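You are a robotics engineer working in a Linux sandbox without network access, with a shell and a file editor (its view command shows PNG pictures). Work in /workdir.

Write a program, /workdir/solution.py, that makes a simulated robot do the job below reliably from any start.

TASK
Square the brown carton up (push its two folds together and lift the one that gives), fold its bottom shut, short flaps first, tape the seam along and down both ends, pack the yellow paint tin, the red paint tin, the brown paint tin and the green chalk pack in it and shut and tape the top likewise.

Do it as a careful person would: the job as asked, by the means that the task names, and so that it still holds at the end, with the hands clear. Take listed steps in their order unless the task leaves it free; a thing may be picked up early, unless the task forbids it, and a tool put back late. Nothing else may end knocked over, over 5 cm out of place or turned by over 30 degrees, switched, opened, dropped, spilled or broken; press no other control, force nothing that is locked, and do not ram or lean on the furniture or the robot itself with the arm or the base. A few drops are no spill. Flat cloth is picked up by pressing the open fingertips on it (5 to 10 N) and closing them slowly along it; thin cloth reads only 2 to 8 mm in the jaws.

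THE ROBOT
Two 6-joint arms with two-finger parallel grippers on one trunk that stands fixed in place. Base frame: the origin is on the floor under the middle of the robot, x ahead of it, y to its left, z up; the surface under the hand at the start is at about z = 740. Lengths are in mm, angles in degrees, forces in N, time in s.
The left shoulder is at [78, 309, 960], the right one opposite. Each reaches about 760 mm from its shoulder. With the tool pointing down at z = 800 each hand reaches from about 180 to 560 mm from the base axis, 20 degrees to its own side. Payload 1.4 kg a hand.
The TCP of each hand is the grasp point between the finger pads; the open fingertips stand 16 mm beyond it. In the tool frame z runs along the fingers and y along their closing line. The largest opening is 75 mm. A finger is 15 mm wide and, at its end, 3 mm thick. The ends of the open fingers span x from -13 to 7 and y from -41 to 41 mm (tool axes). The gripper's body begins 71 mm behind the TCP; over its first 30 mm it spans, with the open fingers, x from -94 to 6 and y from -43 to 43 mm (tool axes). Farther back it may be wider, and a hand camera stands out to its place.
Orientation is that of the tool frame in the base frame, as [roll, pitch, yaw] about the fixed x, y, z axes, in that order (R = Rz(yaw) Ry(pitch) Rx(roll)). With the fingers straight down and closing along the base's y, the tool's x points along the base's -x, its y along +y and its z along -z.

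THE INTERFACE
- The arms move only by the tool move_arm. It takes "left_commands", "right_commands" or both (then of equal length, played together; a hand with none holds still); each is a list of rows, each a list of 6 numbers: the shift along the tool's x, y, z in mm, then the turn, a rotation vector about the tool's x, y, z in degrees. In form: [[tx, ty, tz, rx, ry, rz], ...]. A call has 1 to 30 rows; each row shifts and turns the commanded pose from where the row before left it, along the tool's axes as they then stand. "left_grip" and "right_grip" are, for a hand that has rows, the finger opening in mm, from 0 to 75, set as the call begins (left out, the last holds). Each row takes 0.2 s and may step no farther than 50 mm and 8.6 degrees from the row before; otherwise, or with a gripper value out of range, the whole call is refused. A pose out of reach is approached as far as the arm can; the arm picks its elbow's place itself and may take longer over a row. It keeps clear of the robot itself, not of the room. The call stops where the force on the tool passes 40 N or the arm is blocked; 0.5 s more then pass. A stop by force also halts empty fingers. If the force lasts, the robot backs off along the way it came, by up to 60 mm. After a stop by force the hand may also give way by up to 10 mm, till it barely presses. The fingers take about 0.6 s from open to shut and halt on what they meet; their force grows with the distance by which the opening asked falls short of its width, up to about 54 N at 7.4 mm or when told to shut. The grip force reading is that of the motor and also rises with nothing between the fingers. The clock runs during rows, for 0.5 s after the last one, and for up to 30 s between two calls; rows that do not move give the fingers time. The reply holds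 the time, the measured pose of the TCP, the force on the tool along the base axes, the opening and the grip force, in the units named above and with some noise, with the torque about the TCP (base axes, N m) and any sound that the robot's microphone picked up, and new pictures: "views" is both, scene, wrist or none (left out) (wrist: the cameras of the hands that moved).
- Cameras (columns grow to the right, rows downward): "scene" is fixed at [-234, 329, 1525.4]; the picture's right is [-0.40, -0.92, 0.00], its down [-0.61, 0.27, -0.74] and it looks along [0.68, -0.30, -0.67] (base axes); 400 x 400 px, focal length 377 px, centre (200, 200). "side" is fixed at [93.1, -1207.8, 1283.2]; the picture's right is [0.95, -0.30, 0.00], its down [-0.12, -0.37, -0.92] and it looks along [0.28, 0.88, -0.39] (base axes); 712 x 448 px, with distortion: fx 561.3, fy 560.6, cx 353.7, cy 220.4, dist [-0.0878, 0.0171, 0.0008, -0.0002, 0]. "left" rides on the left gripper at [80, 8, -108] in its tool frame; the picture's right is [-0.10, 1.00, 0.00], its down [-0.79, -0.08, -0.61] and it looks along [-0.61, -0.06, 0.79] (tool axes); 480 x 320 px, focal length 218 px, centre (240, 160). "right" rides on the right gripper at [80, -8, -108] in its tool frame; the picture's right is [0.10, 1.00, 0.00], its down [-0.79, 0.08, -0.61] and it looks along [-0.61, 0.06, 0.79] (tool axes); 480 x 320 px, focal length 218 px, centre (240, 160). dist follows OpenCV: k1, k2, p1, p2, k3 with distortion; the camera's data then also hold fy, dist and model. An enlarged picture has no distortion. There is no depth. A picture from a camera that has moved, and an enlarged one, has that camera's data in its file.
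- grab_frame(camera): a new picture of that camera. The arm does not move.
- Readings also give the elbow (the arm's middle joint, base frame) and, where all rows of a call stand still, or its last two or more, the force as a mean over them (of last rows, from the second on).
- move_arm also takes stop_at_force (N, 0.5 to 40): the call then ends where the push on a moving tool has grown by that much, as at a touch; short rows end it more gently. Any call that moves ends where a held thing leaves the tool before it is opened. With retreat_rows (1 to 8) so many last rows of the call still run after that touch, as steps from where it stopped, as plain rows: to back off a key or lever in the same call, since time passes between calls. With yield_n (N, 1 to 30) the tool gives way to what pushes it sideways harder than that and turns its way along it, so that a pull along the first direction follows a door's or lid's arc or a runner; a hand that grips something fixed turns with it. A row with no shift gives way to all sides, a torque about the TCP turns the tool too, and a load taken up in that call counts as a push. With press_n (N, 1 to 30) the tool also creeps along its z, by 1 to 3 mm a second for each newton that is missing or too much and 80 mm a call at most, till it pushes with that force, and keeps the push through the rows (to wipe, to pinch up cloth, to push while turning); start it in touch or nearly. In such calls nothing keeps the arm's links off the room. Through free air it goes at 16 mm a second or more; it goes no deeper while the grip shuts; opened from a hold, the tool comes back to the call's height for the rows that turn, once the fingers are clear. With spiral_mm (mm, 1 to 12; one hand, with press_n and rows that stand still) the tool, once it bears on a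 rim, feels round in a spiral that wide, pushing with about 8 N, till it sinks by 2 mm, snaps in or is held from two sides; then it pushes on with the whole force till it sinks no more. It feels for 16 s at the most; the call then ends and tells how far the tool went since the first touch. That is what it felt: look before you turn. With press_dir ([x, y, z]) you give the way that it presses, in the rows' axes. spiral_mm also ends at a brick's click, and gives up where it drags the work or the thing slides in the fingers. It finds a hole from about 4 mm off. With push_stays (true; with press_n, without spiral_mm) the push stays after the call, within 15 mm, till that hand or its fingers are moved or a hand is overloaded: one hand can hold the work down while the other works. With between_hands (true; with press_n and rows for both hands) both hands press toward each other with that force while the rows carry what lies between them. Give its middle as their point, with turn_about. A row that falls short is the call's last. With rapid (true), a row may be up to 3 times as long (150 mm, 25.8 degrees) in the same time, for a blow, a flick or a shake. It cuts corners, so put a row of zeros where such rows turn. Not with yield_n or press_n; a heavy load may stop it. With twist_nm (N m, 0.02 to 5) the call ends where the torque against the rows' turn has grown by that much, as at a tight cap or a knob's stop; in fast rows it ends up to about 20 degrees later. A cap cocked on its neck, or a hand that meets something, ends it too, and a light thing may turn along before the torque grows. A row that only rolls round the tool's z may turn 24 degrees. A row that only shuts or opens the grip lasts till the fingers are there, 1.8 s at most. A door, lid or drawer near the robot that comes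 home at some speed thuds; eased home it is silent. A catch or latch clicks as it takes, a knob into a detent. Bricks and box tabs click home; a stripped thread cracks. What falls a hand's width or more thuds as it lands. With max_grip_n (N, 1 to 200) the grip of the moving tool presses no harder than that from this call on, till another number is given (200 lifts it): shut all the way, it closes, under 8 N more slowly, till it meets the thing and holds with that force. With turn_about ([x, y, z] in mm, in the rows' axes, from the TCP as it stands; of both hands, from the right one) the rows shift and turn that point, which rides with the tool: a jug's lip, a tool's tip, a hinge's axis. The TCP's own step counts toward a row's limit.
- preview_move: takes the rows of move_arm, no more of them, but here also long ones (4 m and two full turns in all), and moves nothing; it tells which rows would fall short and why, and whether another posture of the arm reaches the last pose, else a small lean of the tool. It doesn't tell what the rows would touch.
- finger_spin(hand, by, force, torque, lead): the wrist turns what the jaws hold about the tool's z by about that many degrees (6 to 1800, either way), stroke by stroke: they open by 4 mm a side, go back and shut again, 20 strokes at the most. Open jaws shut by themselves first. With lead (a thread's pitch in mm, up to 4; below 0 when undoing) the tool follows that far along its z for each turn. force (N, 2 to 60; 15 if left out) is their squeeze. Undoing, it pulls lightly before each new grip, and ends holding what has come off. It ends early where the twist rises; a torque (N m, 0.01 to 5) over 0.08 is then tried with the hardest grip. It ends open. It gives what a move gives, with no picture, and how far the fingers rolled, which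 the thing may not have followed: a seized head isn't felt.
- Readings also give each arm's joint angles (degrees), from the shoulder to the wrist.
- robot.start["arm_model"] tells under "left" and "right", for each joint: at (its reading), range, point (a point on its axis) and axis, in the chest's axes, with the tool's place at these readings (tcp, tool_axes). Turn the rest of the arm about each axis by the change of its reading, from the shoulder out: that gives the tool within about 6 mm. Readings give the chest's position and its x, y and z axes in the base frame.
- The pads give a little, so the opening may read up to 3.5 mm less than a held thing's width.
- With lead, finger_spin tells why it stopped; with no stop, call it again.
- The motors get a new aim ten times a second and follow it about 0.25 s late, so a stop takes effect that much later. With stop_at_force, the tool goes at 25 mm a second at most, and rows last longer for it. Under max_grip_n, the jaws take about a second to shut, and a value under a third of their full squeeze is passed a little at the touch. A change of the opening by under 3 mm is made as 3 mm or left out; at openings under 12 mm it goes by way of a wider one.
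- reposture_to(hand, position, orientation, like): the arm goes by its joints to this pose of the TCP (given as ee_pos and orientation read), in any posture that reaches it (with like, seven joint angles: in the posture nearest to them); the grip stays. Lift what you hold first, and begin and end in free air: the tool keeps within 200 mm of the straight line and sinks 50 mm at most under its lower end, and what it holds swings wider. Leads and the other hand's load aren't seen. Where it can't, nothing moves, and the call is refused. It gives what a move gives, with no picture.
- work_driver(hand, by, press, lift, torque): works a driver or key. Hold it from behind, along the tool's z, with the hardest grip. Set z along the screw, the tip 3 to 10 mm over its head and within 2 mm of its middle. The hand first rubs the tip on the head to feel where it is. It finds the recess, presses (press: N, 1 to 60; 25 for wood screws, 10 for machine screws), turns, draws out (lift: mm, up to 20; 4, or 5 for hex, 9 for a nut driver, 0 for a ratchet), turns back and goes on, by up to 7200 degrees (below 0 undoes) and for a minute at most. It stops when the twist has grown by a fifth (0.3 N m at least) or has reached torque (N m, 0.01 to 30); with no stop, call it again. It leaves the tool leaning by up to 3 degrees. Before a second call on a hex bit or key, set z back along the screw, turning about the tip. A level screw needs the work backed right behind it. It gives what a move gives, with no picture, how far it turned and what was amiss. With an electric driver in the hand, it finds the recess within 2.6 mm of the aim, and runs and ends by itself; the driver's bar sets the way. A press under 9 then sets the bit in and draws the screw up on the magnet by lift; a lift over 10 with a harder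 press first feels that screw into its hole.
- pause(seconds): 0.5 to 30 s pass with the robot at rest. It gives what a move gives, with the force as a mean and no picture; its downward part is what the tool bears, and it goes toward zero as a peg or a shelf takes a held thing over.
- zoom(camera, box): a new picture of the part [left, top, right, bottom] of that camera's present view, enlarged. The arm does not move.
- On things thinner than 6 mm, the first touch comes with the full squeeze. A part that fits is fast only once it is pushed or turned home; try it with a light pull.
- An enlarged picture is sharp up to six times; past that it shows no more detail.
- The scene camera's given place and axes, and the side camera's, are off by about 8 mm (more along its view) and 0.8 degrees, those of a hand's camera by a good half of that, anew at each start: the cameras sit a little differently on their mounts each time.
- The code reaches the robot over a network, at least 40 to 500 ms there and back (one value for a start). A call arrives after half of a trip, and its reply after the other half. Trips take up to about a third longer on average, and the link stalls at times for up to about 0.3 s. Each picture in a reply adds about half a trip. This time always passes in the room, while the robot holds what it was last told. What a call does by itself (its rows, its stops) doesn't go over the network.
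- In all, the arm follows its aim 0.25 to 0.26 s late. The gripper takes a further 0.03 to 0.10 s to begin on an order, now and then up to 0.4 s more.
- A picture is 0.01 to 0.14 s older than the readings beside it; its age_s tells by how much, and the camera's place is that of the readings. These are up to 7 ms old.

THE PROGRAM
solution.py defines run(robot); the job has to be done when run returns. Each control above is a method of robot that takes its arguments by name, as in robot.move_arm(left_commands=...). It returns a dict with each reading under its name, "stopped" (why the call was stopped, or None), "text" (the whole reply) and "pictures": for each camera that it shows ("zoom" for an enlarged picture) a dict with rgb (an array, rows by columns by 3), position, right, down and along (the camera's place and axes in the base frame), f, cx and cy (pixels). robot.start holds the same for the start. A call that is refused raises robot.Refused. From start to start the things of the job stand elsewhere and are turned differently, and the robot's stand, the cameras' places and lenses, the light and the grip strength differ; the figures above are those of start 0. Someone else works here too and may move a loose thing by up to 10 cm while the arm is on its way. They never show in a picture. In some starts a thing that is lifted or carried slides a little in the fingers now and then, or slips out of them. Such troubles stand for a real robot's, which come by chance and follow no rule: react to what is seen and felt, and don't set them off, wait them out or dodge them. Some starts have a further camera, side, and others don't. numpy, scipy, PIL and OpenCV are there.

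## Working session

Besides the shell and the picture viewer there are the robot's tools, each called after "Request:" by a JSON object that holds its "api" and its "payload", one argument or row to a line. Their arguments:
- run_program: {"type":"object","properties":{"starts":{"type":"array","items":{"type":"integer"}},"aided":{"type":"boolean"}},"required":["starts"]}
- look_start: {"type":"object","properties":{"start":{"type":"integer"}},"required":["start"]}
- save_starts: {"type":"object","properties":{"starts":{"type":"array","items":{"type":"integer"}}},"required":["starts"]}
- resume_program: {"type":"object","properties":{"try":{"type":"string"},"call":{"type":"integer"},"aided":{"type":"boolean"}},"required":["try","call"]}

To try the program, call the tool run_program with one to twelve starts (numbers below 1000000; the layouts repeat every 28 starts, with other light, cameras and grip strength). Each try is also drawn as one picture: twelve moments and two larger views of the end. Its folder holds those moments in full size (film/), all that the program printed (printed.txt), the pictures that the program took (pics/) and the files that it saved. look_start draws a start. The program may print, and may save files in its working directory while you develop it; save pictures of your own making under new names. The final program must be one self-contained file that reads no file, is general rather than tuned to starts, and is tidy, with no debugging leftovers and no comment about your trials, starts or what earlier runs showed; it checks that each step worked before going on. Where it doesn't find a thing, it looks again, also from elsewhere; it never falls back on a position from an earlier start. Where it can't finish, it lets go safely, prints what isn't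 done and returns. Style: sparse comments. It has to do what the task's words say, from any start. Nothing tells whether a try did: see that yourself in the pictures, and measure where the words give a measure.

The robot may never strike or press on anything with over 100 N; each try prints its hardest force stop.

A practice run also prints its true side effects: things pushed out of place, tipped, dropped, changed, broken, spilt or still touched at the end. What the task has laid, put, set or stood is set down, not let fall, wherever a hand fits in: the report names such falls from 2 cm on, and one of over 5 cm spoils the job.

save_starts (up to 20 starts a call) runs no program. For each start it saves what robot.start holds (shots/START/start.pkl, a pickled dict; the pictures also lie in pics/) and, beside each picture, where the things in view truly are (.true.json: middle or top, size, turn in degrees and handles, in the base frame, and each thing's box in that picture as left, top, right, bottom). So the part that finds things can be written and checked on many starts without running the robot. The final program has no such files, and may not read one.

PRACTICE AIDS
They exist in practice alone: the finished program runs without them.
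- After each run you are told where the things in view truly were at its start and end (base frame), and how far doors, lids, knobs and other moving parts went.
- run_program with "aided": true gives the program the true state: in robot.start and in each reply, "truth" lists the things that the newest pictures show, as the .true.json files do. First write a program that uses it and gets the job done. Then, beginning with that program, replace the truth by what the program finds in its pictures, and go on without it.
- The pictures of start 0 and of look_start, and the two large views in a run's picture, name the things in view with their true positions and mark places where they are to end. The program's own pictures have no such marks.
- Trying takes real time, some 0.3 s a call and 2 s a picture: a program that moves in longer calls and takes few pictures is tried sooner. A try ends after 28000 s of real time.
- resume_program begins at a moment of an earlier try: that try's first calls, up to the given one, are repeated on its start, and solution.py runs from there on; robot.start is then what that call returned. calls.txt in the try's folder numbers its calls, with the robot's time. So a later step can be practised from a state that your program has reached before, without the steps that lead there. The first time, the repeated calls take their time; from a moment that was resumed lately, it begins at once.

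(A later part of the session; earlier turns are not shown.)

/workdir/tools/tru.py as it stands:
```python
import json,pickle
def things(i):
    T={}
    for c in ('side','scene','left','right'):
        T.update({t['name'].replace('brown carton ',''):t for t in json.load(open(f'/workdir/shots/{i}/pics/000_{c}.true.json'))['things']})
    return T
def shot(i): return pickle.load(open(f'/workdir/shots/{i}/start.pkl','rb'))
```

```bash
cd /workdir && sed -n 410,485p solution.py && sed -n 1228,1342p solution.py && sed -n 1847,1918p solution.py && sed -n 1990,2035p solution.py
```

```text
                                   if name != 'carton' and name not in ignore]
        return min(found + [(gap_between(*shapes) - apart) / 1.5] if len(shapes) == 2 else found)

    def travel(self, side, pose, grip=None, ignore=(), **options):
        arm = self.arms[side]
        if slack(arm.joints(pose)) < -10:
            raise Trouble('out of reach')
        goal = np.clip(unstretched(arm.joints(pose)), *LIMITS.T)
        if grip is not None:
            options[side + '_grip'] = grip
        for _ in range(2):
            way = [arm.q_aim] + find_way(arm.q_aim, goal, self.gap(side, grip or 0, ignore))
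            poses = [arm.aim]
            for a, b in zip(way, way[1:]):
                n = int(max(np.abs(b - a).max() / 7, np.linalg.norm(arm.true(b).p - arm.true(a).p) / 40)) + 1
                poses += [arm.true(a + (b - a) * k / n) for k in range(1, n + 1)]
            self.move(**{side: poses[1:]}, step=48, swing=8.3, **options)
            off = arm.true(goal).inverse() @ arm.pose
            if max(np.linalg.norm(off.p) / 5, np.linalg.norm(rotvec(off.R))) < (8 if arm.adrift or arm.load else 5):
                return
            if not arm.adrift:
                min(self.blocks.values(), key=lambda block: block.gap(arm.balls(arm.q))).half += 10
                self.move(**{side: poses[::-1]}, step=48, swing=8.3)
                raise Trouble("something is in the arm's way")
            arm.reset()
        raise Trouble('the arm does not get where it is sent')

    def anchor(self, side):
        """Sets the commanded pose anew, as a stop or a row that falls short shifts it by an unknown amount."""
        arm = self.arms[side]
        angles = Rotation.from_matrix(arm.command.R).as_euler('xyz', degrees=True)
        with suppress(self.robot.Refused):
            self.take(self.robot.reposture_to(hand=side, position=arm.command.p.tolist(), orientation=angles.tolist(),
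                                              like=self.reply[side + '_joint angles']))
            arm.adrift = False

    def settle(self, *hands, within=0.7):
        """Takes out what the joints fall short of their aim in free air."""
        for _ in range(5):
            arms = [a for a in map(self.arms.get, hands) if np.linalg.norm(a.pose.p - a.aim.p) > within]
            if not arms:
                break
            for arm in arms:
                arm.trim()
            self.move(**{arm.side: arm.aim for arm in arms})

    def grip(self, side, width):
        self.move(**{side: [self.arms[side].aim] * 4, side + '_grip': width})
        return self.arms[side].width

    def send(self, commands, rest=0, **options):
        rows = {h: [] for h in commands}
        for poses in zip(*commands.values()):
            starts = [self.arms[h].command for h in commands]
            n = max(rows_between(a, b, 49, 8.4) for a, b in zip(starts, poses))
            for h, a, b in zip(commands, starts, poses):
                rows[h] += [self.arms[h].row(a.toward(b, k / n)).tolist() for k in range(1, n + 1)]
        for h in rows:
            rows[h] += [[0.0] * 6] * rest
        count = len(next(iter(rows.values())))
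        for i in range(0, count, 30):
            reply = self.take(self.robot.move_arm(**{h + '_commands': r[i:i + 30] for h, r in rows.items()}, **options))
            short = [text for key, text in reply.items() if 'out of reach' in key]
            for h in rows:
                self.arms[h].adrift |= bool(short or reply['stopped'])
            if reply['stopped'] or any('other arm' in text for text in short):
                for h in rows:
                    self.arms[h].reset()
                raise Trouble(f'the arm was stopped ({reply["stopped"] or "by the other arm"})')


# ---------------------------------------------------------------- sight

SHEET = Pose((0, -96.5, 0), Rx(63))
FLAT = 2.2

    def reach(self, side, name, spot, grip):
        """The margins of a grip on a thing at this spot."""
        pose = level(*spot) @ grip
        for pose in (pose, pose @ Pose((0, 0, -65)), pose.moved(0, 0, 50)):
            yield self.room(name, **{side: (pose, OPEN)})
        balls = self.arms[side].balls(self.arms[side].joints(level(*spot) @ grip), OPEN[-len(PALM):])
        yield height(balls) / 2
        yield self.blocks['carton'].gap(balls) / 2

    def pick(self, side, name, choose):
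        """Lifts a thing by the grip that choose gives, if it gives one. It is looked at again from close by."""
        for _ in range(6):
            grip = choose()
            if grip is None:
                return False
            above = level(*self.spots[name]) @ grip @ Pose((0, 0, -65))
            self.travel(side, above, 75, ignore=[name], rest=2)
            if self.still_there(side, name):
                self.move(**{side: level(*self.spots[name]) @ grip @ Pose((0, 0, -30))}, step=15, rest=2)
                if self.still_there(side, name) and self.lift(side, name, grip):
                    return True
            self.move(**{side: above, side + '_grip': 75})
            self.locate(name)
        raise Trouble(f'the {GOODS.get(name, "tape gun")} can not be picked up')

    def still_there(self, side, name):
        old, fallen, views = self.spots[name], self.fallen[name], [self.snap(side)]
        spot, seen = find_thing(views, name, around(old, 20, 5), old, fallen)
        if seen < 0.35 or np.hypot(*spot[:2] - old[:2]) > 20 or abs(spot[2] - old[2]) > 25:
            return False
        in_doubt = name in TINS and fallen is None and seen < 0.8
        if in_doubt and find_thing(views, name, around(old, 20, 5), fallen=True)[1] > seen + 0.1:
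            return False
        self.note(name, spot, fallen)
        return True

    def lift(self, side, name, grip):
        arm, pose = self.arms[side], level(*self.spots[name]) @ grip
        self.move(**{side: pose @ Pose((0, 0, -14))}, step=10)
        self.settle(side, within=1)
        self.move(**{side: pose}, step=7)
        self.grip(side, 0)
        if self.holds(side, name):
            if grip is TAPING:
                grip = find_grip(self.snap(side), grip, (6, 3, 6, 0.001))
            else:
                grip = grip.moved(0, 0, arm.pose.p[2] - pose.p[2])
            arm.held, self.grips[side] = balls_of(name, grip), (name, grip)
            arm.load = (GUN_WEIGHT, grip.inverse()(GUN_MIDDLE)) if name == 'gun' else None
            with suppress(Trouble):
                self.move(**{side: [pose.moved(0, 0, 15), pose.moved(0, 0, 48)]}, step=12)
            if self.holds(side, name):
                del self.blocks[name]
                return True
        on_edge = name == 'green' and abs(arm.width - SIZES[name][2]) < 6
        self.empty(side)
        self.grip(side, 75)
        if on_edge:  # pushed by its top, it falls flat again
            self.move(**{side: [pose.moved(0, 0, 22), pose.moved(0, 0, 22) @ Pose((0, 55, 0))]}, step=12)
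        return False

    def holds(self, side, name):
        return abs(self.arms[side].width - SIZES[name][1]) < 7

    def empty(self, side):
        arm = self.arms[side]
        if arm.load:
            arm.bias = np.zeros(6)
        arm.load, arm.held = None, NOTHING
        self.grips.pop(side, None)

    def carry_low(self, side, goal):
        """Carries a thing straight and just over the others, where that way is clear."""
        arm, gap = self.arms[side], self.gap(side)
        start = Pose(arm.aim.p, arm.aim.R)
        for rise in (0, 25):
            way = [start.toward(goal, t).moved(0, 0, rise) for t in np.linspace(0, 1, 25)]
            postures = V(*map(arm.joints, way))
            if np.abs(np.diff(postures, axis=0)).max() < 12 and all(slack(q) > 1 and gap(q) > 18 for q in postures):
                return self.move(**{side: [way[0], way[-1], goal]}, step=22)
        self.travel(side, goal)

    def put(self, side, spot):
        name, grip = self.grips[side]
        pose = level(*spot) @ grip
        self.carry_low(side, pose.moved(0, 0, 48))
        self.move(**{side: pose.moved(0, 0, 10)}, step=15)
        self.settle(side, within=1)
        self.move(**{side: pose}, step=4)
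        self.empty(side)
        self.note(name, spot)
        self.move(**{side: pose})
        self.grip(side, 75)
        self.move(**{side: [pose @ Pose((0, 0, -30)), pose.moved(0, 0, 30) @ Pose((0, 0, -50))]}, rest=2)
        if not self.still_there(side, name):
            self.locate(name)

    def let_go(self):
        """Stops pushing, puts back what the hands hold, frees them and takes them out of the way."""
        with suppress(Trouble):
            self.move(self.left.pose, self.right.pose)
        for side, arm in self.arms.items():
            name = self.grips.get(side, [None])[0]
            with suppress(Trouble):
                if name is None or not self.holds(side, name):
                    self.empty(side)
                    self.grip(side, min(arm.width + 12, 75))
                for room in (25, 0, 0):
                    if self.gap(side)(arm.q) < room:
                        self.move(**{side: (arm.aim @ Pose((0, 0, -40))).moved(0, 0, 30)}, step=12)
                if side not in self.grips or arm.adrift:
                    self.rest(side)
        for side, (name, _) in list(self.grips.items()):
            self.put(side, self.spots[name])
        self.rest()
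    def taping_room(self, carton):
        gun = np.vstack([hand_balls(20), balls_of('gun', TAPING)])
        first, second = (on_both_long_flaps(carton, 3), hand_balls(45)), (beside_seam(carton, 4), SHUT)
        for distance, lean, out in ((-TAPE_END, 0, 25), (-110, 0, 0), (-35, 0, 0), (82, 52, 0), (125, 58, 0),
                                    (TAPE_END, 58, 0), (TAPE_END, 40, 25), (TAPE_END, 28, 25)):
            point, normal, _ = track(distance)
            yield self.room('gun', apart=22, left=first if distance < 0 else second,
                            right=(rolling(carton.rim, point + out * normal, lean), gun))
        yield self.room(left=(on_both_long_flaps(carton, 80), OPEN))

    def tape(self):
        self.park_gun()
        carton = self.bring(self.taping_room, TAPING_SPOT)
        self.pick('right', 'gun', lambda: TAPING)
        self.run_tape(carton)
        self.rest('left')
        self.put('right', self.spots['gun'])
        carton = self.look()
        views = self.views + self.view('right', carton.rim(103, 0, -25), carton.yaw + 135, 200, 45)
        self.rest()
        shown = list(tape_shown(views, carton.rim))
        if min(carton.upper) < 80 or any(share < 0.7 for share in shown if share is not None):
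            raise Trouble('the tape does not lie along the seam and down both ends')

    def run_tape(self, carton):
        roller = Roller(self, carton.rim)
        self.travel('right', roller.pose(-TAPE_END, 0, 0, 29))
        self.settle('right')
        roller.grip = find_grip(self.snap('right'), roller.grip, (3, 1, 1, 10))
        self.grips['right'] = 'gun', roller.grip
        if min(slack(self.right.joints(roller.pose(d, gun_lean(d), 0))) for d in (-TAPE_END, -120, TAPE_END)) < -2.5:
            raise Trouble('the tape gun has slipped too far in the hand')
        self.travel('left', on_both_long_flaps(carton, 80), 75)
        self.settle('left')
        presses = [(42, 3, 75), (25, 9, 60), (12, 11, 45)] if min(carton.upper) < 80 else [(12, 0, 45)]
        for z, force, opening in presses + [(3, 12, 45)]:
            self.move(left=on_both_long_flaps(carton, z, force), left_grip=opening, step=5)
        self.move(right=roller.pose(-TAPE_END, 0, 0, 4), step=5)
        self.settle('right')
        roller.roll(-TAPE_END, 7)
        roller.pull = 0.8
        for distance in (10, 20, 30, 38):
            roller.roll(distance - TAPE_END, 7)
        if 'rip' not in roller.heard:
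            raise Trouble('the tape does not take hold')
        roller.round_edge(-130, -120, -110, -100, -88)
        for distance in (-88, -76, -63, -50, -35):
            roller.roll(distance, 7)
        away = on_both_long_flaps(carton, 20)
        self.move(left=[on_both_long_flaps(carton, 4), away, away.moved(carton.rim.R @ V(-100, 60, 50))])
        self.expected = [replace(carton, upper=CLOSED)]
        self.blocks['carton'] = self.expected[0].block
        self.travel('left', Pose((330, 330, 1000), hand(-30, 30)), 0)
        for distance in (-20, -5, 10, 25, 40, 55, 70, 82):
            roller.roll(distance, 7)
        self.travel('left', beside_seam(carton, 35))
        self.settle('left')
        self.move(left=[beside_seam(carton, 8), beside_seam(carton, 4, 18)], step=8)
        roller.roll(90, 7)
        roller.round_edge(95, 105, 115, 125, 137)
        roller.shift[2] = 0
        for distance in (137, 146, 155, 164, TAPE_END):
            roller.roll(distance, 6, left=beside_seam(carton, 4, 18, 4))
        for lean in range(52, 27, -6):
            roller.roll(TAPE_END - 3, 5, lean)
            if lean < 45 and roller.heard.endswith('snap'):
                break
        roller.pull, lean = 0, min(lean, 40)
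        self.move(beside_seam(carton, 4, 18), roller.pose(TAPE_END, lean, 0, 20), step=5)
        lifted = roller.pose(TAPE_END, lean, 0, 25).moved(0, 0, 70)
        self.move([beside_seam(carton, 4), beside_seam(carton, 35)], lifted, step=10)

                return True
        return False

    def do(self, step):
        """Runs a step; after a mishap, lets go, looks and runs it again from where things stand."""
        for left in (3, 2, 1, 0):
            try:
                if left < 3 and self.carton:
                    self.look()
                return step()
            except Exception:
                with suppress(Exception):
                    self.let_go()
                if not left:
                    raise

    def steps(self):
        return [('make room', self.make_room),
                ('square the carton up', self.square),
                ('stand it on its top', self.stand_up),
                ("fold the bottom's short flaps", self.fold_short_flaps),
                ("fold the bottom's long flaps", self.fold_long_flaps),
                ('tape the bottom', self.tape),
                ('turn the carton over', self.turn_over),
                *[(f'pack the {GOODS[name]}', partial(self.pack, name)) for name in GOODS],
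                ("fold the top's short flaps", self.fold_short_flaps),
                ("fold the top's long flaps", self.fold_long_flaps),
                ('tape the top', self.tape),
                ('put the tape gun back', self.return_gun)]


def run(robot):
    job = Job(robot)
    steps = job.steps()
    for i, (_, step) in enumerate(steps):
        try:
            job.do(step)
        except Exception as trouble:
            left = [name for name, _ in steps[i:]]
            if step != job.return_gun:
                with suppress(Exception):
                    job.do(job.return_gun)
                    left.pop()
            print(f'Stopped: {trouble}. Not done: {"; ".join(left)}.')
            return
    print('The carton is packed and taped shut.')
```

```bash
cd /workdir && cat scratch/replay.py scratch/r131.py; cat runs/131_start139/pics/1036_right.json; ls runs/131_start139/film; sed -n 1,3p runs/131_start139/calls.txt
```

```text
exec(open('/workdir/tools/data.py').read())
import json,os
sys.path.insert(0,'/workdir/tools')
from tru import shot
def pics(run):
    out=[]
    for f in sorted(glob.glob(f'/workdir/runs/{run}/pics/*.json')):
        n,side=os.path.basename(f)[:-5].split('_')
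        if side in SIDE:
            d=json.load(open(f)); d['rgb']=cv2.imread(f[:-5]+'.png')[...,::-1].copy(); out.append((int(n),side,d))
    return out
def make(run,start):
    class R: n=0; Refused=KeyError
    R.start=pickle.load(open(f'/workdir/shots/{start}/start.pkl','rb'))
    j=Job(R); j.report=lambda w,*a,views=None,guesses=None:print('  ',w,*a); return j
def mkview(j,side,d):
    arm=j.arms[side]; cam=Pose(d['position'],Rotation.from_matrix(np.c_[d['right'],d['down'],d['along']]).as_matrix())
    arm.q=ik(side,cam@arm.told.inverse()); return View(d,arm)
exec(open('/workdir/scratch/replay.py').read())
j=make('124_start131',131); P=pics('124_start131')
V_=lambda a,b:[mkview(j,s,d) for n,s,d in P if a<=n<=b]
views=V_(1,48); flat=find_flat(views[:6]); flat,seen=fit_arms(views,flat); print(flat,seen)
j.note_carton(Carton(*flat[:2], wrap(flat[2] + 180 * turned_round(views, flat) + 90) - 90))
j.table=find_table(views,V(*flat[:2],TABLE)); print(j.table[:,0].tolist()); j.note('leaflet',find_leaflet(views)); print(j.spots)
del j.blocks['unseen']
for n,s in dict(yellow=(444,368,0),red=(390,288,0),brown=(405,447,0),green=(506,449,-55),gun=(440,-570,44)).items(): j.note(n,s)
views=V_(222,274); flat,seen=fit_arms(views,find_flat(views[:6])); print(flat,seen,[a.offset for a in j.arms.values()])
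for a,b,gs in ((625,628,[(500,-60,-28),(520,-60,-28)]),(650,653,[(460,-30,-48),(440,-30,-55)]),(670,673,[(415,0,-90),(415,-30,-90)])):
    g,seen=max((find_carton(V_(a,b),Carton(*s,0,87,CLOSED)) for s in gs),key=lambda f:f[1]); j.note_carton(g); print(a,g,round(seen,2),'footing %.1f room %.1f'%(j.footing(g),min(j.turning_room(g))),end='')
    print('   fine',j.station(j.turning_room,TURNING_SPOT))
pickle.dump({k:v for k,v in j.__dict__.items() if k not in('robot','reply','report')},open('/workdir/scratch/j131.pkl','wb'))
{"position": [382.0, -606.3, 900.1], "right": [0.8021, -0.5972, -0.0041], "down": [-0.5512, -0.7429, 0.3798], "along": [-0.2299, -0.3023, -0.9251], "f": 217.5, "cx": 240.0, "cy": 160.0, "age_s": 0.047}00_0s.png
01_60s.png
02_135s.png
03_216s.png
04_343s.png
05_531s.png
06_813s.png
07_1004s.png
08_1242s.png
09_1530s.png
10_1983s.png
11_2443s.png
1 2.4 s move_arm
2 4.7 s move_arm
3 6.1 s move_arm
```

Request:
{"api": "run_program", "payload": {
  "starts": [148,149,150,151,152,153,154,155,156,157,158,159]
}}

```text
start 148: the program ran to its end; ended at 2016 s after 1136 calls; force stops 0; side effects: none; picture: runs/133_start148/film.png
truly, at the start (base frame, mm): brown carton middle [432.0, -101.0, 742.0], turned -107.0 degrees; yellow paint tin middle [497.0, 205.0, 759.0], turned 14.0 degrees; brown carton inside top [389.0, -89.0, 813.0], turned -107.0 degrees; red paint tin middle [591.0, 226.0, 759.0], turned -89.0 degrees; brown paint tin middle [416.0, 64.0, 759.0], turned -45.0 degrees; green chalk pack middle [330.0, 215.0, 753.0], turned 101.0 degrees; brown carton back bottom flap middle [309.0, -211.0, 751.0], turned to 0.0 degrees (shut 90.0, open 0.0); brown carton front bottom flap middle [349.0, -77.0, 742.0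], turned to 0.0 degrees (shut 90.0, open 0.0); brown carton left bottom flap middle [361.0, -49.0, 748.0], turned to 0.0 degrees (shut 90.0, open 0.0); brown carton back wall middle [391.0, -236.0, 751.0], turned to 178.0 degrees (shut 90.0, open 0.0); brown carton left wall middle [440.0, -73.0, 748.0], turned to 2.0 degrees (shut 90.0, open 0.0); brown carton back top flap middle [474.0, -260.0, 751.0], turned to 0.0 degrees (shut 90.0, open 0.0); brown carton front top flap middle [514.0, -126.0, 742.0], turned to 0.0 degrees (shut 90.0, open 0.0); brown carton left top flap middle [519.0, -96.0, 748.0], turned to 0.0 degrees (shut 90.0, open 0.0); red tape gun middle [472.0, -460.0, 769.0], turned -9.0 degrees; folded painting shirt middle [480.0, 893.0, 771.0], turned -89.0 degrees
truly, at the end (base frame, mm): brown carton middle [510.0, -2.0, 792.0], turned -33.0 degrees; yellow paint tin middle [486.0, -114.0, 766.0], turned 51.0 degrees; brown carton inside top [471.0, -62.0, 748.0], turned -33.0 degrees; red paint tin middle [473.0, -12.0, 766.0], turned 100.0 degrees; brown paint tin middle [531.0, -49.0, 766.0], turned -134.0 degrees; green chalk pack middle [421.0, -67.0, 760.0], turned -123.0 degrees; red tape gun middle [469.0, -460.0, 769.0], turned -8.0 degrees; brown carton back wall middle [437.0, -125.0, 792.0], turned to 92.8 degrees (shut 90.0, open 0.0); brown carton back top flap middle [456.0, -96.0, 843.0], turned to 90.1 degrees (shut 90.0, open 0.0); brown carton right top flap middle [528.0, -101.0, 839.0], turned to 90.0 degrees (shut 90.0, open 0.0); brown carton left top flap middle [419.0, -26.0, 839.0], turned to 90.3 degrees (shut 90.0, open 0.0)
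truly, parts that move: brown carton back bottom flap turns from 90 (shut) to 0 (open) degrees: 0 at the start, -19.2 to 90.3 on the way, 90 at the end; brown carton front bottom flap turns from 90 (shut) to 0 (open) degrees: 0 at the start, -1 to 90.4 on the way, 90 at the end; brown carton left bottom flap turns from 90 (shut) to 0 (open) degrees: 0 at the start, 0 to 140 on the way, 89.7 at the end; brown carton back wall turns from 90 (shut) to 0 (open) degrees: 178 at the start, 45 to 178 on the way, 92.8 at the end; brown carton left wall turns from 90 (shut) to 0 (open) degrees: 2 at the start, 2 to 135 on the way, 87.2 at the end; brown carton back top flap turns from 90 (shut) to 0 (open) degrees: 0 at the start, -1.3 to 90.4 on the way, 90.1 at the end; brown carton front top flap turns from 90 (shut) to 0 (open) degrees: 0 at the start, -0.9 to 90.3 on the way, 90.3 at the end; brown carton left top flap turns from 90 (shut) to 0 (open) degrees: 0 at the start, 0 to 172 on the way, 90.3 at the end
The carton is packed and taped shut.

start 149: the program ran to its end; ended at 2175 s after 1099 calls; force stops 0; side effects: none; picture: runs/133_start149/film.png
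truly, at the start (base frame, mm): brown carton middle [370.0, -139.0, 742.0], turned -93.0 degrees; yellow paint tin middle [633.0, 81.0, 759.0], turned 119.0 degrees; brown carton inside top [326.0, -137.0, 813.0], turned -93.0 degrees; red paint tin middle [493.0, 170.0, 759.0], turned 118.0 degrees; brown paint tin middle [473.0, 68.0, 759.0], turned -53.0 degrees; green chalk pack middle [317.0, 46.0, 753.0], turned 7.0 degrees; brown carton left wall middle [372.0, -109.0, 748.0], turned to 2.0 degrees (shut 90.0, open 0.0); brown carton left bottom flap middle [290.0, -104.0, 748.0], turned to 0.0 degrees (shut 90.0, open 0.0); brown carton front bottom flap middle [284.0, -134.0, 742.0], turned to 0.0 degrees (shut 90.0, open 0.0); brown carton back wall middle [362.0, -279.0, 751.0], turned to 178.0 degrees (shut 90.0, open 0.0); brown carton left top flap middle [454.0, -114.0, 748.0], turned to 0.0 degrees (shut 90.0, open 0.0); brown carton front top flap middle [456.0, -144.0, 742.0], turned to 0.0 degrees (shut 90.0, open 0.0); brown carton back bottom flap middle [276.0, -274.0, 751.0], turned to 0.0 degrees (shut 90.0, open 0.0); brown carton right wall middle [361.0, -309.0, 744.0], turned to 2.0 degrees (shut 90.0, open 0.0); brown carton back top flap middle [448.0, -284.0, 751.0], turned to 0.0 degrees (shut 90.0, open 0.0); carton leaflet middle [730.0, -268.0, 873.0], turned -91.0 degrees
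truly, at the end (base frame, mm): brown carton middle [506.0, 0.0, 792.0], turned -34.0 degrees; yellow paint tin middle [478.0, -119.0, 766.0], turned 126.0 degrees; brown carton inside top [466.0, -60.0, 748.0], turned -34.0 degrees; red paint tin middle [458.0, -8.0, 766.0], turned 21.0 degrees; brown paint tin middle [525.0, -50.0, 766.0], turned -178.0 degrees; green chalk pack middle [422.0, -68.0, 760.0], turned 55.0 degrees; red tape gun middle [447.0, -534.0, 769.0], turned 31.0 degrees; brown carton back top flap middle [451.0, -93.0, 843.0], turned to 90.0 degrees (shut 90.0, open 0.0); brown carton back wall middle [431.0, -123.0, 792.0], turned to 92.8 degrees (shut 90.0, open 0.0); brown carton right top flap middle [523.0, -100.0, 839.0], turned to 90.0 degrees (shut 90.0, open 0.0); brown carton left top flap middle [415.0, -23.0, 839.0], turned to 90.0 degrees (shut 90.0, open 0.0); brown carton right wall middle [553.0, -119.0, 792.0], turned to 87.2 degrees (shut 90.0, open 0.0)
truly, parts that move: brown carton left wall turns from 90 (shut) to 0 (open) degrees: 2 at the start, 2 to 135 on the way, 87.2 at the end; brown carton left bottom flap turns from 90 (shut) to 0 (open) degrees: 0 at the start, 0 to 138.5 on the way, 89.7 at the end; brown carton front bottom flap turns from 90 (shut) to 0 (open) degrees: 0 at the start, -1.3 to 90.4 on the way, 90 at the end; brown carton back wall turns from 90 (shut) to 0 (open) degrees: 178 at the start, 45 to 178 on the way, 92.8 at the end; brown carton left top flap turns from 90 (shut) to 0 (open) degrees: 0 at the start, 0 to 137.9 on the way, 90 at the end; brown carton front top flap turns from 90 (shut) to 0 (open) degrees: 0 at the start, -0.4 to 90.3 on the way, 90.3 at the end; brown carton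 back bottom flap turns from 90 (shut) to 0 (open) degrees: 0 at the start, -19.7 to 90.3 on the way, 90 at the end; brown carton right wall turns from 90 (shut) to 0 (open) degrees: 2 at the start, 2 to 135 on the way, 87.2 at the end
The carton is packed and taped shut.

start 150: the program ran to its end; ended at 2216 s after 1127 calls; force stops 0; side effects: none; picture: runs/133_start150/film.png
truly, at the start (base frame, mm): brown carton middle [520.0, -110.0, 742.0], turned -90.0 degrees; yellow paint tin middle [596.0, 237.0, 759.0], turned 115.0 degrees; brown carton inside top [475.0, -110.0, 813.0], turned -90.0 degrees; red paint tin middle [499.0, 28.0, 759.0], turned -18.0 degrees; brown paint tin middle [413.0, 65.0, 759.0], turned -165.0 degrees; green chalk pack middle [389.0, 174.0, 753.0], turned -36.0 degrees; brown carton front bottom flap middle [434.0, -110.0, 742.0], turned to 0.0 degrees (shut 90.0, open 0.0); brown carton left bottom flap middle [438.0, -80.0, 748.0], turned to 0.0 degrees (shut 90.0, open 0.0); brown carton back bottom flap middle [434.0, -250.0, 751.0], turned to 0.0 degrees (shut 90.0, open 0.0); brown carton left wall middle [520.0, -80.0, 748.0], turned to 2.0 degrees (shut 90.0, open 0.0); brown carton back wall middle [520.0, -250.0, 751.0], turned to 178.0 degrees (shut 90.0, open 0.0); brown carton right wall middle [520.0, -280.0, 744.0], turned to 2.0 degrees (shut 90.0, open 0.0); brown carton left top flap middle [602.0, -80.0, 748.0], turned to 0.0 degrees (shut 90.0, open 0.0); brown carton front top flap middle [606.0, -110.0, 742.0], turned to 0.0 degrees (shut 90.0, open 0.0); brown carton back top flap middle [606.0, -250.0, 751.0], turned to 0.0 degrees (shut 90.0, open 0.0)
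truly, at the end (base frame, mm): brown carton middle [529.0, 6.0, 792.0], turned -28.0 degrees; yellow paint tin middle [514.0, -115.0, 766.0], turned -176.0 degrees; brown carton inside top [496.0, -58.0, 748.0], turned -28.0 degrees; red paint tin middle [485.0, -8.0, 766.0], turned -104.0 degrees; brown paint tin middle [551.0, -40.0, 766.0], turned 112.0 degrees; green chalk pack middle [450.0, -70.0, 760.0], turned -118.0 degrees; red tape gun middle [557.0, -503.0, 769.0], turned 10.0 degrees; brown carton back wall middle [468.0, -124.0, 792.0], turned to 92.8 degrees (shut 90.0, open 0.0); brown carton back top flap middle [485.0, -93.0, 843.0], turned to 90.0 degrees (shut 90.0, open 0.0); brown carton left top flap middle [441.0, -27.0, 839.0], turned to 89.8 degrees (shut 90.0, open 0.0); brown carton right top flap middle [557.0, -91.0, 839.0], turned to 89.8 degrees (shut 90.0, open 0.0)
truly, parts that move: brown carton front bottom flap turns from 90 (shut) to 0 (open) degrees: 0 at the start, -0.5 to 90.4 on the way, 90 at the end; brown carton left bottom flap turns from 90 (shut) to 0 (open) degrees: 0 at the start, 0 to 148.8 on the way, 89.7 at the end; brown carton back bottom flap turns from 90 (shut) to 0 (open) degrees: 0 at the start, -18.4 to 90.3 on the way, 90 at the end; brown carton left wall turns from 90 (shut) to 0 (open) degrees: 2 at the start, 2 to 135 on the way, 87.2 at the end; brown carton back wall turns from 90 (shut) to 0 (open) degrees: 178 at the start, 45 to 178 on the way, 92.8 at the end; brown carton right wall turns from 90 (shut) to 0 (open) degrees: 2 at the start, 2 to 135 on the way, 87.2 at the end; brown carton left top flap turns from 90 (shut) to 0 (open) degrees: 0 at the start, 0 to 137.8 on the way, 89.8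 at the end; brown carton front top flap turns from 90 (shut) to 0 (open) degrees: 0 at the start, -0.4 to 90.2 on the way, 90.2 at the end
The carton is packed and taped shut.

start 151: the program ran to its end; ended at 2191 s after 1202 calls; force stops 0; side effects: none; picture: runs/133_start151/film.png
truly, at the start (base frame, mm): brown carton middle [361.0, -160.0, 742.0], turned -95.0 degrees; yellow paint tin middle [477.0, 31.0, 759.0], turned 102.0 degrees; brown carton inside top [316.0, -156.0, 813.0], turned -95.0 degrees; red paint tin middle [423.0, 111.0, 759.0], turned -177.0 degrees; brown paint tin middle [326.0, 27.0, 759.0], turned -120.0 degrees; green chalk pack middle [522.0, 198.0, 753.0], turned 24.0 degrees; brown carton left wall middle [363.0, -130.0, 748.0], turned to 2.0 degrees (shut 90.0, open 0.0); brown carton back wall middle [348.0, -300.0, 751.0], turned to 178.0 degrees (shut 90.0, open 0.0); brown carton front bottom flap middle [275.0, -153.0, 742.0], turned to 0.0 degrees (shut 90.0, open 0.0); brown carton left bottom flap middle [281.0, -123.0, 748.0], turned to 0.0 degrees (shut 90.0, open 0.0); brown carton back bottom flap middle [262.0, -292.0, 751.0], turned to 0.0 degrees (shut 90.0, open 0.0); brown carton right wall middle [346.0, -330.0, 744.0], turned to 2.0 degrees (shut 90.0, open 0.0); brown carton front top flap middle [447.0, -168.0, 742.0], turned to 0.0 degrees (shut 90.0, open 0.0); brown carton left top flap middle [445.0, -138.0, 748.0], turned to 0.0 degrees (shut 90.0, open 0.0); brown carton right bottom flap middle [264.0, -323.0, 744.0], turned to -0.0 degrees (shut 90.0, open 0.0); brown carton back top flap middle [434.0, -307.0, 751.0], turned to 0.0 degrees (shut 90.0, open 0.0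)
truly, at the end (base frame, mm): brown carton middle [504.0, -3.0, 792.0], turned -35.0 degrees; yellow paint tin middle [478.0, -118.0, 766.0], turned -116.0 degrees; brown carton inside top [463.0, -61.0, 748.0], turned -35.0 degrees; red paint tin middle [459.0, -8.0, 766.0], turned 86.0 degrees; brown paint tin middle [519.0, -56.0, 766.0], turned -141.0 degrees; green chalk pack middle [419.0, -69.0, 760.0], turned 55.0 degrees; red tape gun middle [478.0, -540.0, 769.0], turned 16.0 degrees; brown carton back wall middle [427.0, -124.0, 792.0], turned to 92.8 degrees (shut 90.0, open 0.0); brown carton back top flap middle [448.0, -95.0, 843.0], turned to 90.1 degrees (shut 90.0, open 0.0); brown carton right top flap middle [519.0, -102.0, 839.0], turned to 89.9 degrees (shut 90.0, open 0.0); brown carton left top flap middle [413.0, -24.0, 839.0], turned to 89.9 degrees (shut 90.0, open 0.0)
truly, parts that move: brown carton left wall turns from 90 (shut) to 0 (open) degrees: 2 at the start, 2 to 135 on the way, 87.2 at the end; brown carton back wall turns from 90 (shut) to 0 (open) degrees: 178 at the start, 45 to 178 on the way, 92.8 at the end; brown carton front bottom flap turns from 90 (shut) to 0 (open) degrees: 0 at the start, -1.9 to 90.4 on the way, 90 at the end; brown carton left bottom flap turns from 90 (shut) to 0 (open) degrees: 0 at the start, 0 to 142.7 on the way, 89.7 at the end; brown carton back bottom flap turns from 90 (shut) to 0 (open) degrees: 0 at the start, -19.1 to 90.3 on the way, 90 at the end; brown carton right wall turns from 90 (shut) to 0 (open) degrees: 2 at the start, 2 to 135 on the way, 87.2 at the end; brown carton front top flap turns from 90 (shut) to 0 (open) degrees: 0 at the start, -0.8 to 90.3 on the way, 90.3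 at the end; brown carton left top flap turns from 90 (shut) to 0 (open) degrees: 0 at the start, 0 to 137.8 on the way, 89.9 at the end
The carton is packed and taped shut.

start 152: the program ran to its end; ended at 1974 s after 1080 calls; force stops 0; side effects: none; picture: runs/133_start152/film.png
truly, at the start (base frame, mm): brown carton middle [392.0, -131.0, 742.0], turned -75.0 degrees; yellow paint tin middle [470.0, 42.0, 759.0], turned -58.0 degrees; brown carton inside top [348.0, -143.0, 813.0], turned -75.0 degrees; red paint tin middle [591.0, 39.0, 759.0], turned -122.0 degrees; brown paint tin middle [303.0, 66.0, 759.0], turned -123.0 degrees; green chalk pack middle [304.0, 265.0, 753.0], turned -140.0 degrees; brown carton left bottom flap middle [304.0, -123.0, 748.0], turned to 0.0 degrees (shut 90.0, open 0.0); brown carton front bottom flap middle [308.0, -153.0, 742.0], turned to 0.0 degrees (shut 90.0, open 0.0); brown carton left wall middle [384.0, -102.0, 748.0], turned to 2.0 degrees (shut 90.0, open 0.0); brown carton back bottom flap middle [343.0, -288.0, 751.0], turned to 0.0 degrees (shut 90.0, open 0.0); brown carton left top flap middle [464.0, -81.0, 748.0], turned to 0.0 degrees (shut 90.0, open 0.0); brown carton back wall middle [427.0, -267.0, 751.0], turned to 178.0 degrees (shut 90.0, open 0.0); brown carton front top flap middle [475.0, -110.0, 742.0], turned to 0.0 degrees (shut 90.0, open 0.0); brown carton right bottom flap middle [355.0, -317.0, 744.0], turned to -0.0 degrees (shut 90.0, open 0.0); brown carton right wall middle [435.0, -296.0, 744.0], turned to 2.0 degrees (shut 90.0, open 0.0); brown carton back top flap middle [510.0, -245.0, 751.0], turned to 0.0 degrees (shut 90.0, open 0.0)
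truly, at the end (base frame, mm): brown carton middle [520.0, 0.0, 792.0], turned -33.0 degrees; yellow paint tin middle [496.0, -113.0, 766.0], turned 52.0 degrees; brown carton inside top [481.0, -60.0, 748.0], turned -33.0 degrees; red paint tin middle [482.0, -14.0, 766.0], turned 91.0 degrees; brown paint tin middle [536.0, -47.0, 766.0], turned 146.0 degrees; green chalk pack middle [436.0, -68.0, 760.0], turned -123.0 degrees; red tape gun middle [449.0, -536.0, 769.0], turned -8.0 degrees; brown carton back wall middle [448.0, -124.0, 792.0], turned to 92.8 degrees (shut 90.0, open 0.0); brown carton back top flap middle [467.0, -94.0, 843.0], turned to 90.0 degrees (shut 90.0, open 0.0); brown carton right top flap middle [539.0, -99.0, 839.0], turned to 90.0 degrees (shut 90.0, open 0.0); brown carton left top flap middle [429.0, -25.0, 839.0], turned to 90.0 degrees (shut 90.0, open 0.0)
truly, parts that move: brown carton left bottom flap turns from 90 (shut) to 0 (open) degrees: 0 at the start, 0 to 136.9 on the way, 89.7 at the end; brown carton front bottom flap turns from 90 (shut) to 0 (open) degrees: 0 at the start, -0.8 to 90.4 on the way, 90 at the end; brown carton left wall turns from 90 (shut) to 0 (open) degrees: 2 at the start, 2 to 135 on the way, 87.2 at the end; brown carton back bottom flap turns from 90 (shut) to 0 (open) degrees: 0 at the start, -19.5 to 90.3 on the way, 90 at the end; brown carton left top flap turns from 90 (shut) to 0 (open) degrees: 0 at the start, 0 to 157.2 on the way, 90 at the end; brown carton back wall turns from 90 (shut) to 0 (open) degrees: 178 at the start, 45 to 178 on the way, 92.8 at the end; brown carton front top flap turns from 90 (shut) to 0 (open) degrees: 0 at the start, -0.4 to 90.3 on the way, 90.3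 at the end; brown carton right bottom flap turns from 90 (shut) to 0 (open) degrees: -0 at the start, -0 to 134.9 on the way, 89.7 at the end
The carton is packed and taped shut.

start 153: the program ran to its end; ended at 1897 s after 1049 calls; force stops 0; side effects: none; picture: runs/133_start153/film.png
truly, at the start (base frame, mm): brown carton middle [403.0, -201.0, 742.0], turned -97.0 degrees; yellow paint tin middle [542.0, 79.0, 759.0], turned 51.0 degrees; brown carton inside top [359.0, -196.0, 813.0], turned -97.0 degrees; red paint tin middle [265.0, 135.0, 759.0], turned 76.0 degrees; brown paint tin middle [444.0, 207.0, 759.0], turned 149.0 degrees; green chalk pack middle [273.0, -32.0, 753.0], turned -69.0 degrees; brown carton back bottom flap middle [302.0, -331.0, 751.0], turned to 0.0 degrees (shut 90.0, open 0.0); brown carton back wall middle [388.0, -340.0, 751.0], turned to 178.0 degrees (shut 90.0, open 0.0); brown carton front bottom flap middle [318.0, -192.0, 742.0], turned to 0.0 degrees (shut 90.0, open 0.0); brown carton left bottom flap middle [325.0, -162.0, 748.0], turned to 0.0 degrees (shut 90.0, open 0.0); brown carton left wall middle [407.0, -172.0, 748.0], turned to 2.0 degrees (shut 90.0, open 0.0); brown carton right bottom flap middle [302.0, -361.0, 744.0], turned to -0.0 degrees (shut 90.0, open 0.0); brown carton right wall middle [384.0, -371.0, 744.0], turned to 2.0 degrees (shut 90.0, open 0.0); brown carton back top flap middle [473.0, -350.0, 751.0], turned to 0.0 degrees (shut 90.0, open 0.0); brown carton front top flap middle [489.0, -211.0, 742.0], turned to 0.0 degrees (shut 90.0, open 0.0); brown carton left top flap middle [489.0, -181.0, 748.0], turned to 0.0 degrees (shut 90.0, open 0.0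)
truly, at the end (base frame, mm): brown carton middle [490.0, 5.0, 792.0], turned -27.0 degrees; yellow paint tin middle [473.0, -114.0, 766.0], turned 154.0 degrees; brown carton inside top [457.0, -59.0, 748.0], turned -27.0 degrees; red paint tin middle [443.0, -9.0, 766.0], turned 69.0 degrees; brown paint tin middle [512.0, -44.0, 766.0], turned 8.0 degrees; green chalk pack middle [412.0, -72.0, 760.0], turned 63.0 degrees; red tape gun middle [407.0, -555.0, 769.0], turned 12.0 degrees; brown carton back wall middle [430.0, -126.0, 792.0], turned to 92.7 degrees (shut 90.0, open 0.0); brown carton back top flap middle [446.0, -94.0, 843.0], turned to 90.1 degrees (shut 90.0, open 0.0); brown carton left top flap middle [402.0, -29.0, 839.0], turned to 89.9 degrees (shut 90.0, open 0.0)
truly, parts that move: brown carton back bottom flap turns from 90 (shut) to 0 (open) degrees: 0 at the start, -18.6 to 90.3 on the way, 90 at the end; brown carton back wall turns from 90 (shut) to 0 (open) degrees: 178 at the start, 45 to 178 on the way, 92.7 at the end; brown carton front bottom flap turns from 90 (shut) to 0 (open) degrees: 0 at the start, -1.1 to 90.4 on the way, 90 at the end; brown carton left bottom flap turns from 90 (shut) to 0 (open) degrees: 0 at the start, 0 to 139.3 on the way, 89.7 at the end; brown carton left wall turns from 90 (shut) to 0 (open) degrees: 2 at the start, 2 to 135 on the way, 87.3 at the end; brown carton right bottom flap turns from 90 (shut) to 0 (open) degrees: -0 at the start, -0 to 135.9 on the way, 89.7 at the end; brown carton right wall turns from 90 (shut) to 0 (open) degrees: 2 at the start, 2 to 135 on the way, 87.3 at the end; brown carton back top flap turns from 90 (shut) to 0 (open) degrees: 0 at the start, -1.4 to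 90.4 on the way, 90.1 at the end
The carton is packed and taped shut.

start 154: the program ran to its end; ended at 1171 s after 526 calls; force stops 0; side effects: none; picture: runs/133_start154/film.png
truly, at the start (base frame, mm): brown carton middle [445.0, -75.0, 742.0], turned -68.0 degrees; yellow paint tin middle [555.0, 319.0, 759.0], turned -62.0 degrees; brown carton inside top [403.0, -92.0, 813.0], turned -68.0 degrees; red paint tin middle [398.0, 211.0, 759.0], turned -160.0 degrees; brown paint tin middle [506.0, 186.0, 759.0], turned -164.0 degrees; green chalk pack middle [656.0, 103.0, 753.0], turned 73.0 degrees; brown carton left bottom flap middle [357.0, -78.0, 748.0], turned to 0.0 degrees (shut 90.0, open 0.0); brown carton front bottom flap middle [365.0, -107.0, 742.0], turned to 0.0 degrees (shut 90.0, open 0.0); brown carton left wall middle [434.0, -47.0, 748.0], turned to 2.0 degrees (shut 90.0, open 0.0); brown carton back bottom flap middle [416.0, -237.0, 751.0], turned to 0.0 degrees (shut 90.0, open 0.0); brown carton right bottom flap middle [431.0, -264.0, 744.0], turned to -0.0 degrees (shut 90.0, open 0.0); brown carton back wall middle [497.0, -205.0, 751.0], turned to 178.0 degrees (shut 90.0, open 0.0); brown carton left top flap middle [510.0, -17.0, 748.0], turned to 0.0 degrees (shut 90.0, open 0.0); brown carton front top flap middle [525.0, -43.0, 742.0], turned to 0.0 degrees (shut 90.0, open 0.0); brown carton right wall middle [508.0, -233.0, 744.0], turned to 2.0 degrees (shut 90.0, open 0.0); brown carton back top flap middle [577.0, -173.0, 751.0], turned to 0.0 degrees (shut 90.0, open 0.0)
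truly, at the end (base frame, mm): brown carton middle [428.0, -126.0, 861.0], turned -28.0 degrees; yellow paint tin middle [555.0, 319.0, 759.0], turned -62.0 degrees; brown carton inside top [462.0, -62.0, 906.0], turned -28.0 degrees; red paint tin middle [490.0, 435.0, 759.0], turned -146.0 degrees; brown paint tin middle [387.0, 436.0, 759.0], turned -152.0 degrees; green chalk pack middle [445.0, 337.0, 753.0], turned 2.0 degrees; brown carton front bottom flap middle [439.0, -105.0, 939.0], turned to 40.2 degrees (shut 90.0, open 0.0); red tape gun middle [528.0, -596.0, 769.0], turned 67.0 degrees; brown carton right bottom flap middle [524.0, -93.0, 909.0], turned to 88.4 degrees (shut 90.0, open 0.0); brown carton front top flap middle [428.0, -125.0, 775.0], turned to 0.8 degrees (shut 90.0, open 0.0); brown carton left bottom flap middle [405.0, -34.0, 909.0], turned to 88.4 degrees (shut 90.0, open 0.0); brown carton right wall middle [555.0, -111.0, 861.0], turned to 87.2 degrees (shut 90.0, open 0.0); brown carton left wall middle [375.0, -16.0, 861.0], turned to 87.2 degrees (shut 90.0, open 0.0); brown carton back bottom flap middle [490.0, -22.0, 939.0], turned to 40.7 degrees (shut 90.0, open 0.0)
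truly, parts that move: brown carton left bottom flap turns from 90 (shut) to 0 (open) degrees: 0 at the start, 0 to 146.3 on the way, 88.4 at the end; brown carton front bottom flap turns from 90 (shut) to 0 (open) degrees: 0 at the start, -1.4 to 80.4 on the way, 40.2 at the end; brown carton left wall turns from 90 (shut) to 0 (open) degrees: 2 at the start, 2 to 135 on the way, 87.2 at the end; brown carton back bottom flap turns from 90 (shut) to 0 (open) degrees: 0 at the start, -18.8 to 80.6 on the way, 40.7 at the end; brown carton right bottom flap turns from 90 (shut) to 0 (open) degrees: -0 at the start, -0 to 134.8 on the way, 88.4 at the end; brown carton back wall turns from 90 (shut) to 0 (open) degrees: 178 at the start, 45 to 178 on the way, 92.8 at the end; brown carton left top flap turns from 90 (shut) to 0 (open) degrees: 0 at the start, 0 to 0 on the way, 0 at the end; brown carton front top flap turns from 90 (shut) to 0 (open) degrees: 0 at the start, 0 to 3.6 on the way, 0.8 at the end
Stopped: out of reach. Not done: tape the bottom; turn the carton over; pack the yellow paint tin; pack the red paint tin; pack the brown paint tin; pack the green chalk pack; fold the top's short flaps; fold the top's long flaps; tape the top; put the tape gun back.

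start 155: the program ran to its end; ended at 2334 s after 1155 calls; force stops 0; side effects: none; picture: runs/133_start155/film.png
truly, at the start (base frame, mm): brown carton middle [522.0, -98.0, 742.0], turned -106.0 degrees; yellow paint tin middle [654.0, 166.0, 759.0], turned -15.0 degrees; brown carton inside top [479.0, -86.0, 813.0], turned -106.0 degrees; red paint tin middle [504.0, 137.0, 759.0], turned 4.0 degrees; brown paint tin middle [751.0, 244.0, 759.0], turned -104.0 degrees; green chalk pack middle [408.0, 116.0, 753.0], turned 134.0 degrees; brown carton back bottom flap middle [400.0, -209.0, 751.0], turned to 0.0 degrees (shut 90.0, open 0.0); brown carton front bottom flap middle [439.0, -74.0, 742.0], turned to 0.0 degrees (shut 90.0, open 0.0); brown carton right bottom flap middle [396.0, -239.0, 744.0], turned to -0.0 degrees (shut 90.0, open 0.0); brown carton left bottom flap middle [451.0, -47.0, 748.0], turned to 0.0 degrees (shut 90.0, open 0.0); brown carton back wall middle [483.0, -233.0, 751.0], turned to 178.0 degrees (shut 90.0, open 0.0); brown carton right wall middle [475.0, -262.0, 744.0], turned to 2.0 degrees (shut 90.0, open 0.0); brown carton left wall middle [530.0, -69.0, 748.0], turned to 2.0 degrees (shut 90.0, open 0.0); brown carton back top flap middle [566.0, -257.0, 751.0], turned to 0.0 degrees (shut 90.0, open 0.0); brown carton right top flap middle [554.0, -285.0, 744.0], turned to -0.0 degrees (shut 90.0, open 0.0); brown carton left top flap middle [610.0, -92.0, 748.0], turned to 0.0 degrees (shut 90.0, open 0.0)
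truly, at the end (base frame, mm): brown carton middle [528.0, 5.0, 792.0], turned -27.0 degrees; yellow paint tin middle [516.0, -117.0, 766.0], turned 100.0 degrees; brown carton inside top [496.0, -59.0, 748.0], turned -27.0 degrees; red paint tin middle [482.0, -7.0, 766.0], turned -92.0 degrees; brown paint tin middle [549.0, -40.0, 766.0], turned -174.0 degrees; green chalk pack middle [453.0, -70.0, 760.0], turned 65.0 degrees; brown carton back wall middle [470.0, -126.0, 792.0], turned to 92.8 degrees (shut 90.0, open 0.0); brown carton back top flap middle [486.0, -94.0, 843.0], turned to 90.1 degrees (shut 90.0, open 0.0); red tape gun middle [579.0, -496.0, 769.0], turned 2.0 degrees; brown carton left top flap middle [440.0, -30.0, 839.0], turned to 90.0 degrees (shut 90.0, open 0.0); brown carton right top flap middle [557.0, -92.0, 839.0], turned to 90.0 degrees (shut 90.0, open 0.0)
truly, parts that move: brown carton back bottom flap turns from 90 (shut) to 0 (open) degrees: 0 at the start, -16.9 to 90.3 on the way, 90 at the end; brown carton front bottom flap turns from 90 (shut) to 0 (open) degrees: 0 at the start, -2.1 to 90.3 on the way, 90 at the end; brown carton right bottom flap turns from 90 (shut) to 0 (open) degrees: -0 at the start, -0 to 133 on the way, 89.7 at the end; brown carton left bottom flap turns from 90 (shut) to 0 (open) degrees: 0 at the start, 0 to 136.7 on the way, 89.7 at the end; brown carton back wall turns from 90 (shut) to 0 (open) degrees: 178 at the start, 45 to 178 on the way, 92.8 at the end; brown carton right wall turns from 90 (shut) to 0 (open) degrees: 2 at the start, 2 to 135 on the way, 87.2 at the end; brown carton left wall turns from 90 (shut) to 0 (open) degrees: 2 at the start, 2 to 135 on the way, 87.2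 at the end; brown carton back top flap turns from 90 (shut) to 0 (open) degrees: 0 at the start, -1.6 to 90.3 on the way, 90.1 at the end
The carton is packed and taped shut.

start 156: the program ran to its end; ended at 2148 s after 1104 calls; force stops 0; side effects: none; picture: runs/133_start156/film.png
truly, at the start (base frame, mm): brown carton middle [509.0, -181.0, 742.0], turned -76.0 degrees; yellow paint tin middle [616.0, 27.0, 759.0], turned -165.0 degrees; brown carton inside top [466.0, -192.0, 813.0], turned -76.0 degrees; red paint tin middle [412.0, -1.0, 759.0], turned -94.0 degrees; brown paint tin middle [636.0, 148.0, 759.0], turned 147.0 degrees; green chalk pack middle [424.0, 99.0, 753.0], turned 3.0 degrees; brown carton left bottom flap middle [422.0, -171.0, 748.0], turned to 0.0 degrees (shut 90.0, open 0.0); brown carton front bottom flap middle [426.0, -202.0, 742.0], turned to 0.0 degrees (shut 90.0, open 0.0); brown carton left wall middle [502.0, -152.0, 748.0], turned to 2.0 degrees (shut 90.0, open 0.0); brown carton back bottom flap middle [459.0, -337.0, 751.0], turned to 0.0 degrees (shut 90.0, open 0.0); brown carton right bottom flap middle [470.0, -366.0, 744.0], turned to -0.0 degrees (shut 90.0, open 0.0); brown carton back wall middle [543.0, -317.0, 751.0], turned to 178.0 degrees (shut 90.0, open 0.0); brown carton left top flap middle [582.0, -132.0, 748.0], turned to 0.0 degrees (shut 90.0, open 0.0); brown carton front top flap middle [593.0, -160.0, 742.0], turned to 0.0 degrees (shut 90.0, open 0.0); brown carton right wall middle [550.0, -346.0, 744.0], turned to 2.0 degrees (shut 90.0, open 0.0); brown carton back top flap middle [627.0, -296.0, 751.0], turned to 0.0 degrees (shut 90.0, open 0.0)
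truly, at the end (base frame, mm): brown carton middle [520.0, 7.0, 792.0], turned -27.0 degrees; yellow paint tin middle [512.0, -111.0, 766.0], turned -75.0 degrees; brown carton inside top [488.0, -57.0, 748.0], turned -27.0 degrees; red paint tin middle [474.0, -8.0, 766.0], turned -129.0 degrees; brown paint tin middle [542.0, -43.0, 766.0], turned 60.0 degrees; green chalk pack middle [444.0, -70.0, 760.0], turned 63.0 degrees; red tape gun middle [527.0, -568.0, 769.0], turned 36.0 degrees; brown carton back wall middle [462.0, -124.0, 792.0], turned to 92.8 degrees (shut 90.0, open 0.0); brown carton back top flap middle [478.0, -92.0, 843.0], turned to 90.1 degrees (shut 90.0, open 0.0); brown carton left top flap middle [432.0, -27.0, 839.0], turned to 89.9 degrees (shut 90.0, open 0.0); brown carton right top flap middle [549.0, -89.0, 839.0], turned to 89.9 degrees (shut 90.0, open 0.0)
truly, parts that move: brown carton left bottom flap turns from 90 (shut) to 0 (open) degrees: 0 at the start, 0 to 139.2 on the way, 89.7 at the end; brown carton front bottom flap turns from 90 (shut) to 0 (open) degrees: 0 at the start, -1.4 to 90.4 on the way, 90 at the end; brown carton left wall turns from 90 (shut) to 0 (open) degrees: 2 at the start, 2 to 135 on the way, 87.2 at the end; brown carton back bottom flap turns from 90 (shut) to 0 (open) degrees: 0 at the start, -19.4 to 90.3 on the way, 90 at the end; brown carton right bottom flap turns from 90 (shut) to 0 (open) degrees: -0 at the start, -0 to 134.8 on the way, 89.7 at the end; brown carton back wall turns from 90 (shut) to 0 (open) degrees: 178 at the start, 45 to 178 on the way, 92.8 at the end; brown carton left top flap turns from 90 (shut) to 0 (open) degrees: 0 at the start, 0 to 137.9 on the way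, 89.9 at the end; brown carton front top flap turns from 90 (shut) to 0 (open) degrees: 0 at the start, -0.5 to 90.3 on the way, 90.3 at the end
The carton is packed and taped shut.

start 157: the program ran to its end; ended at 2078 s after 1077 calls; force stops 0; side effects: none; picture: runs/133_start157/film.png
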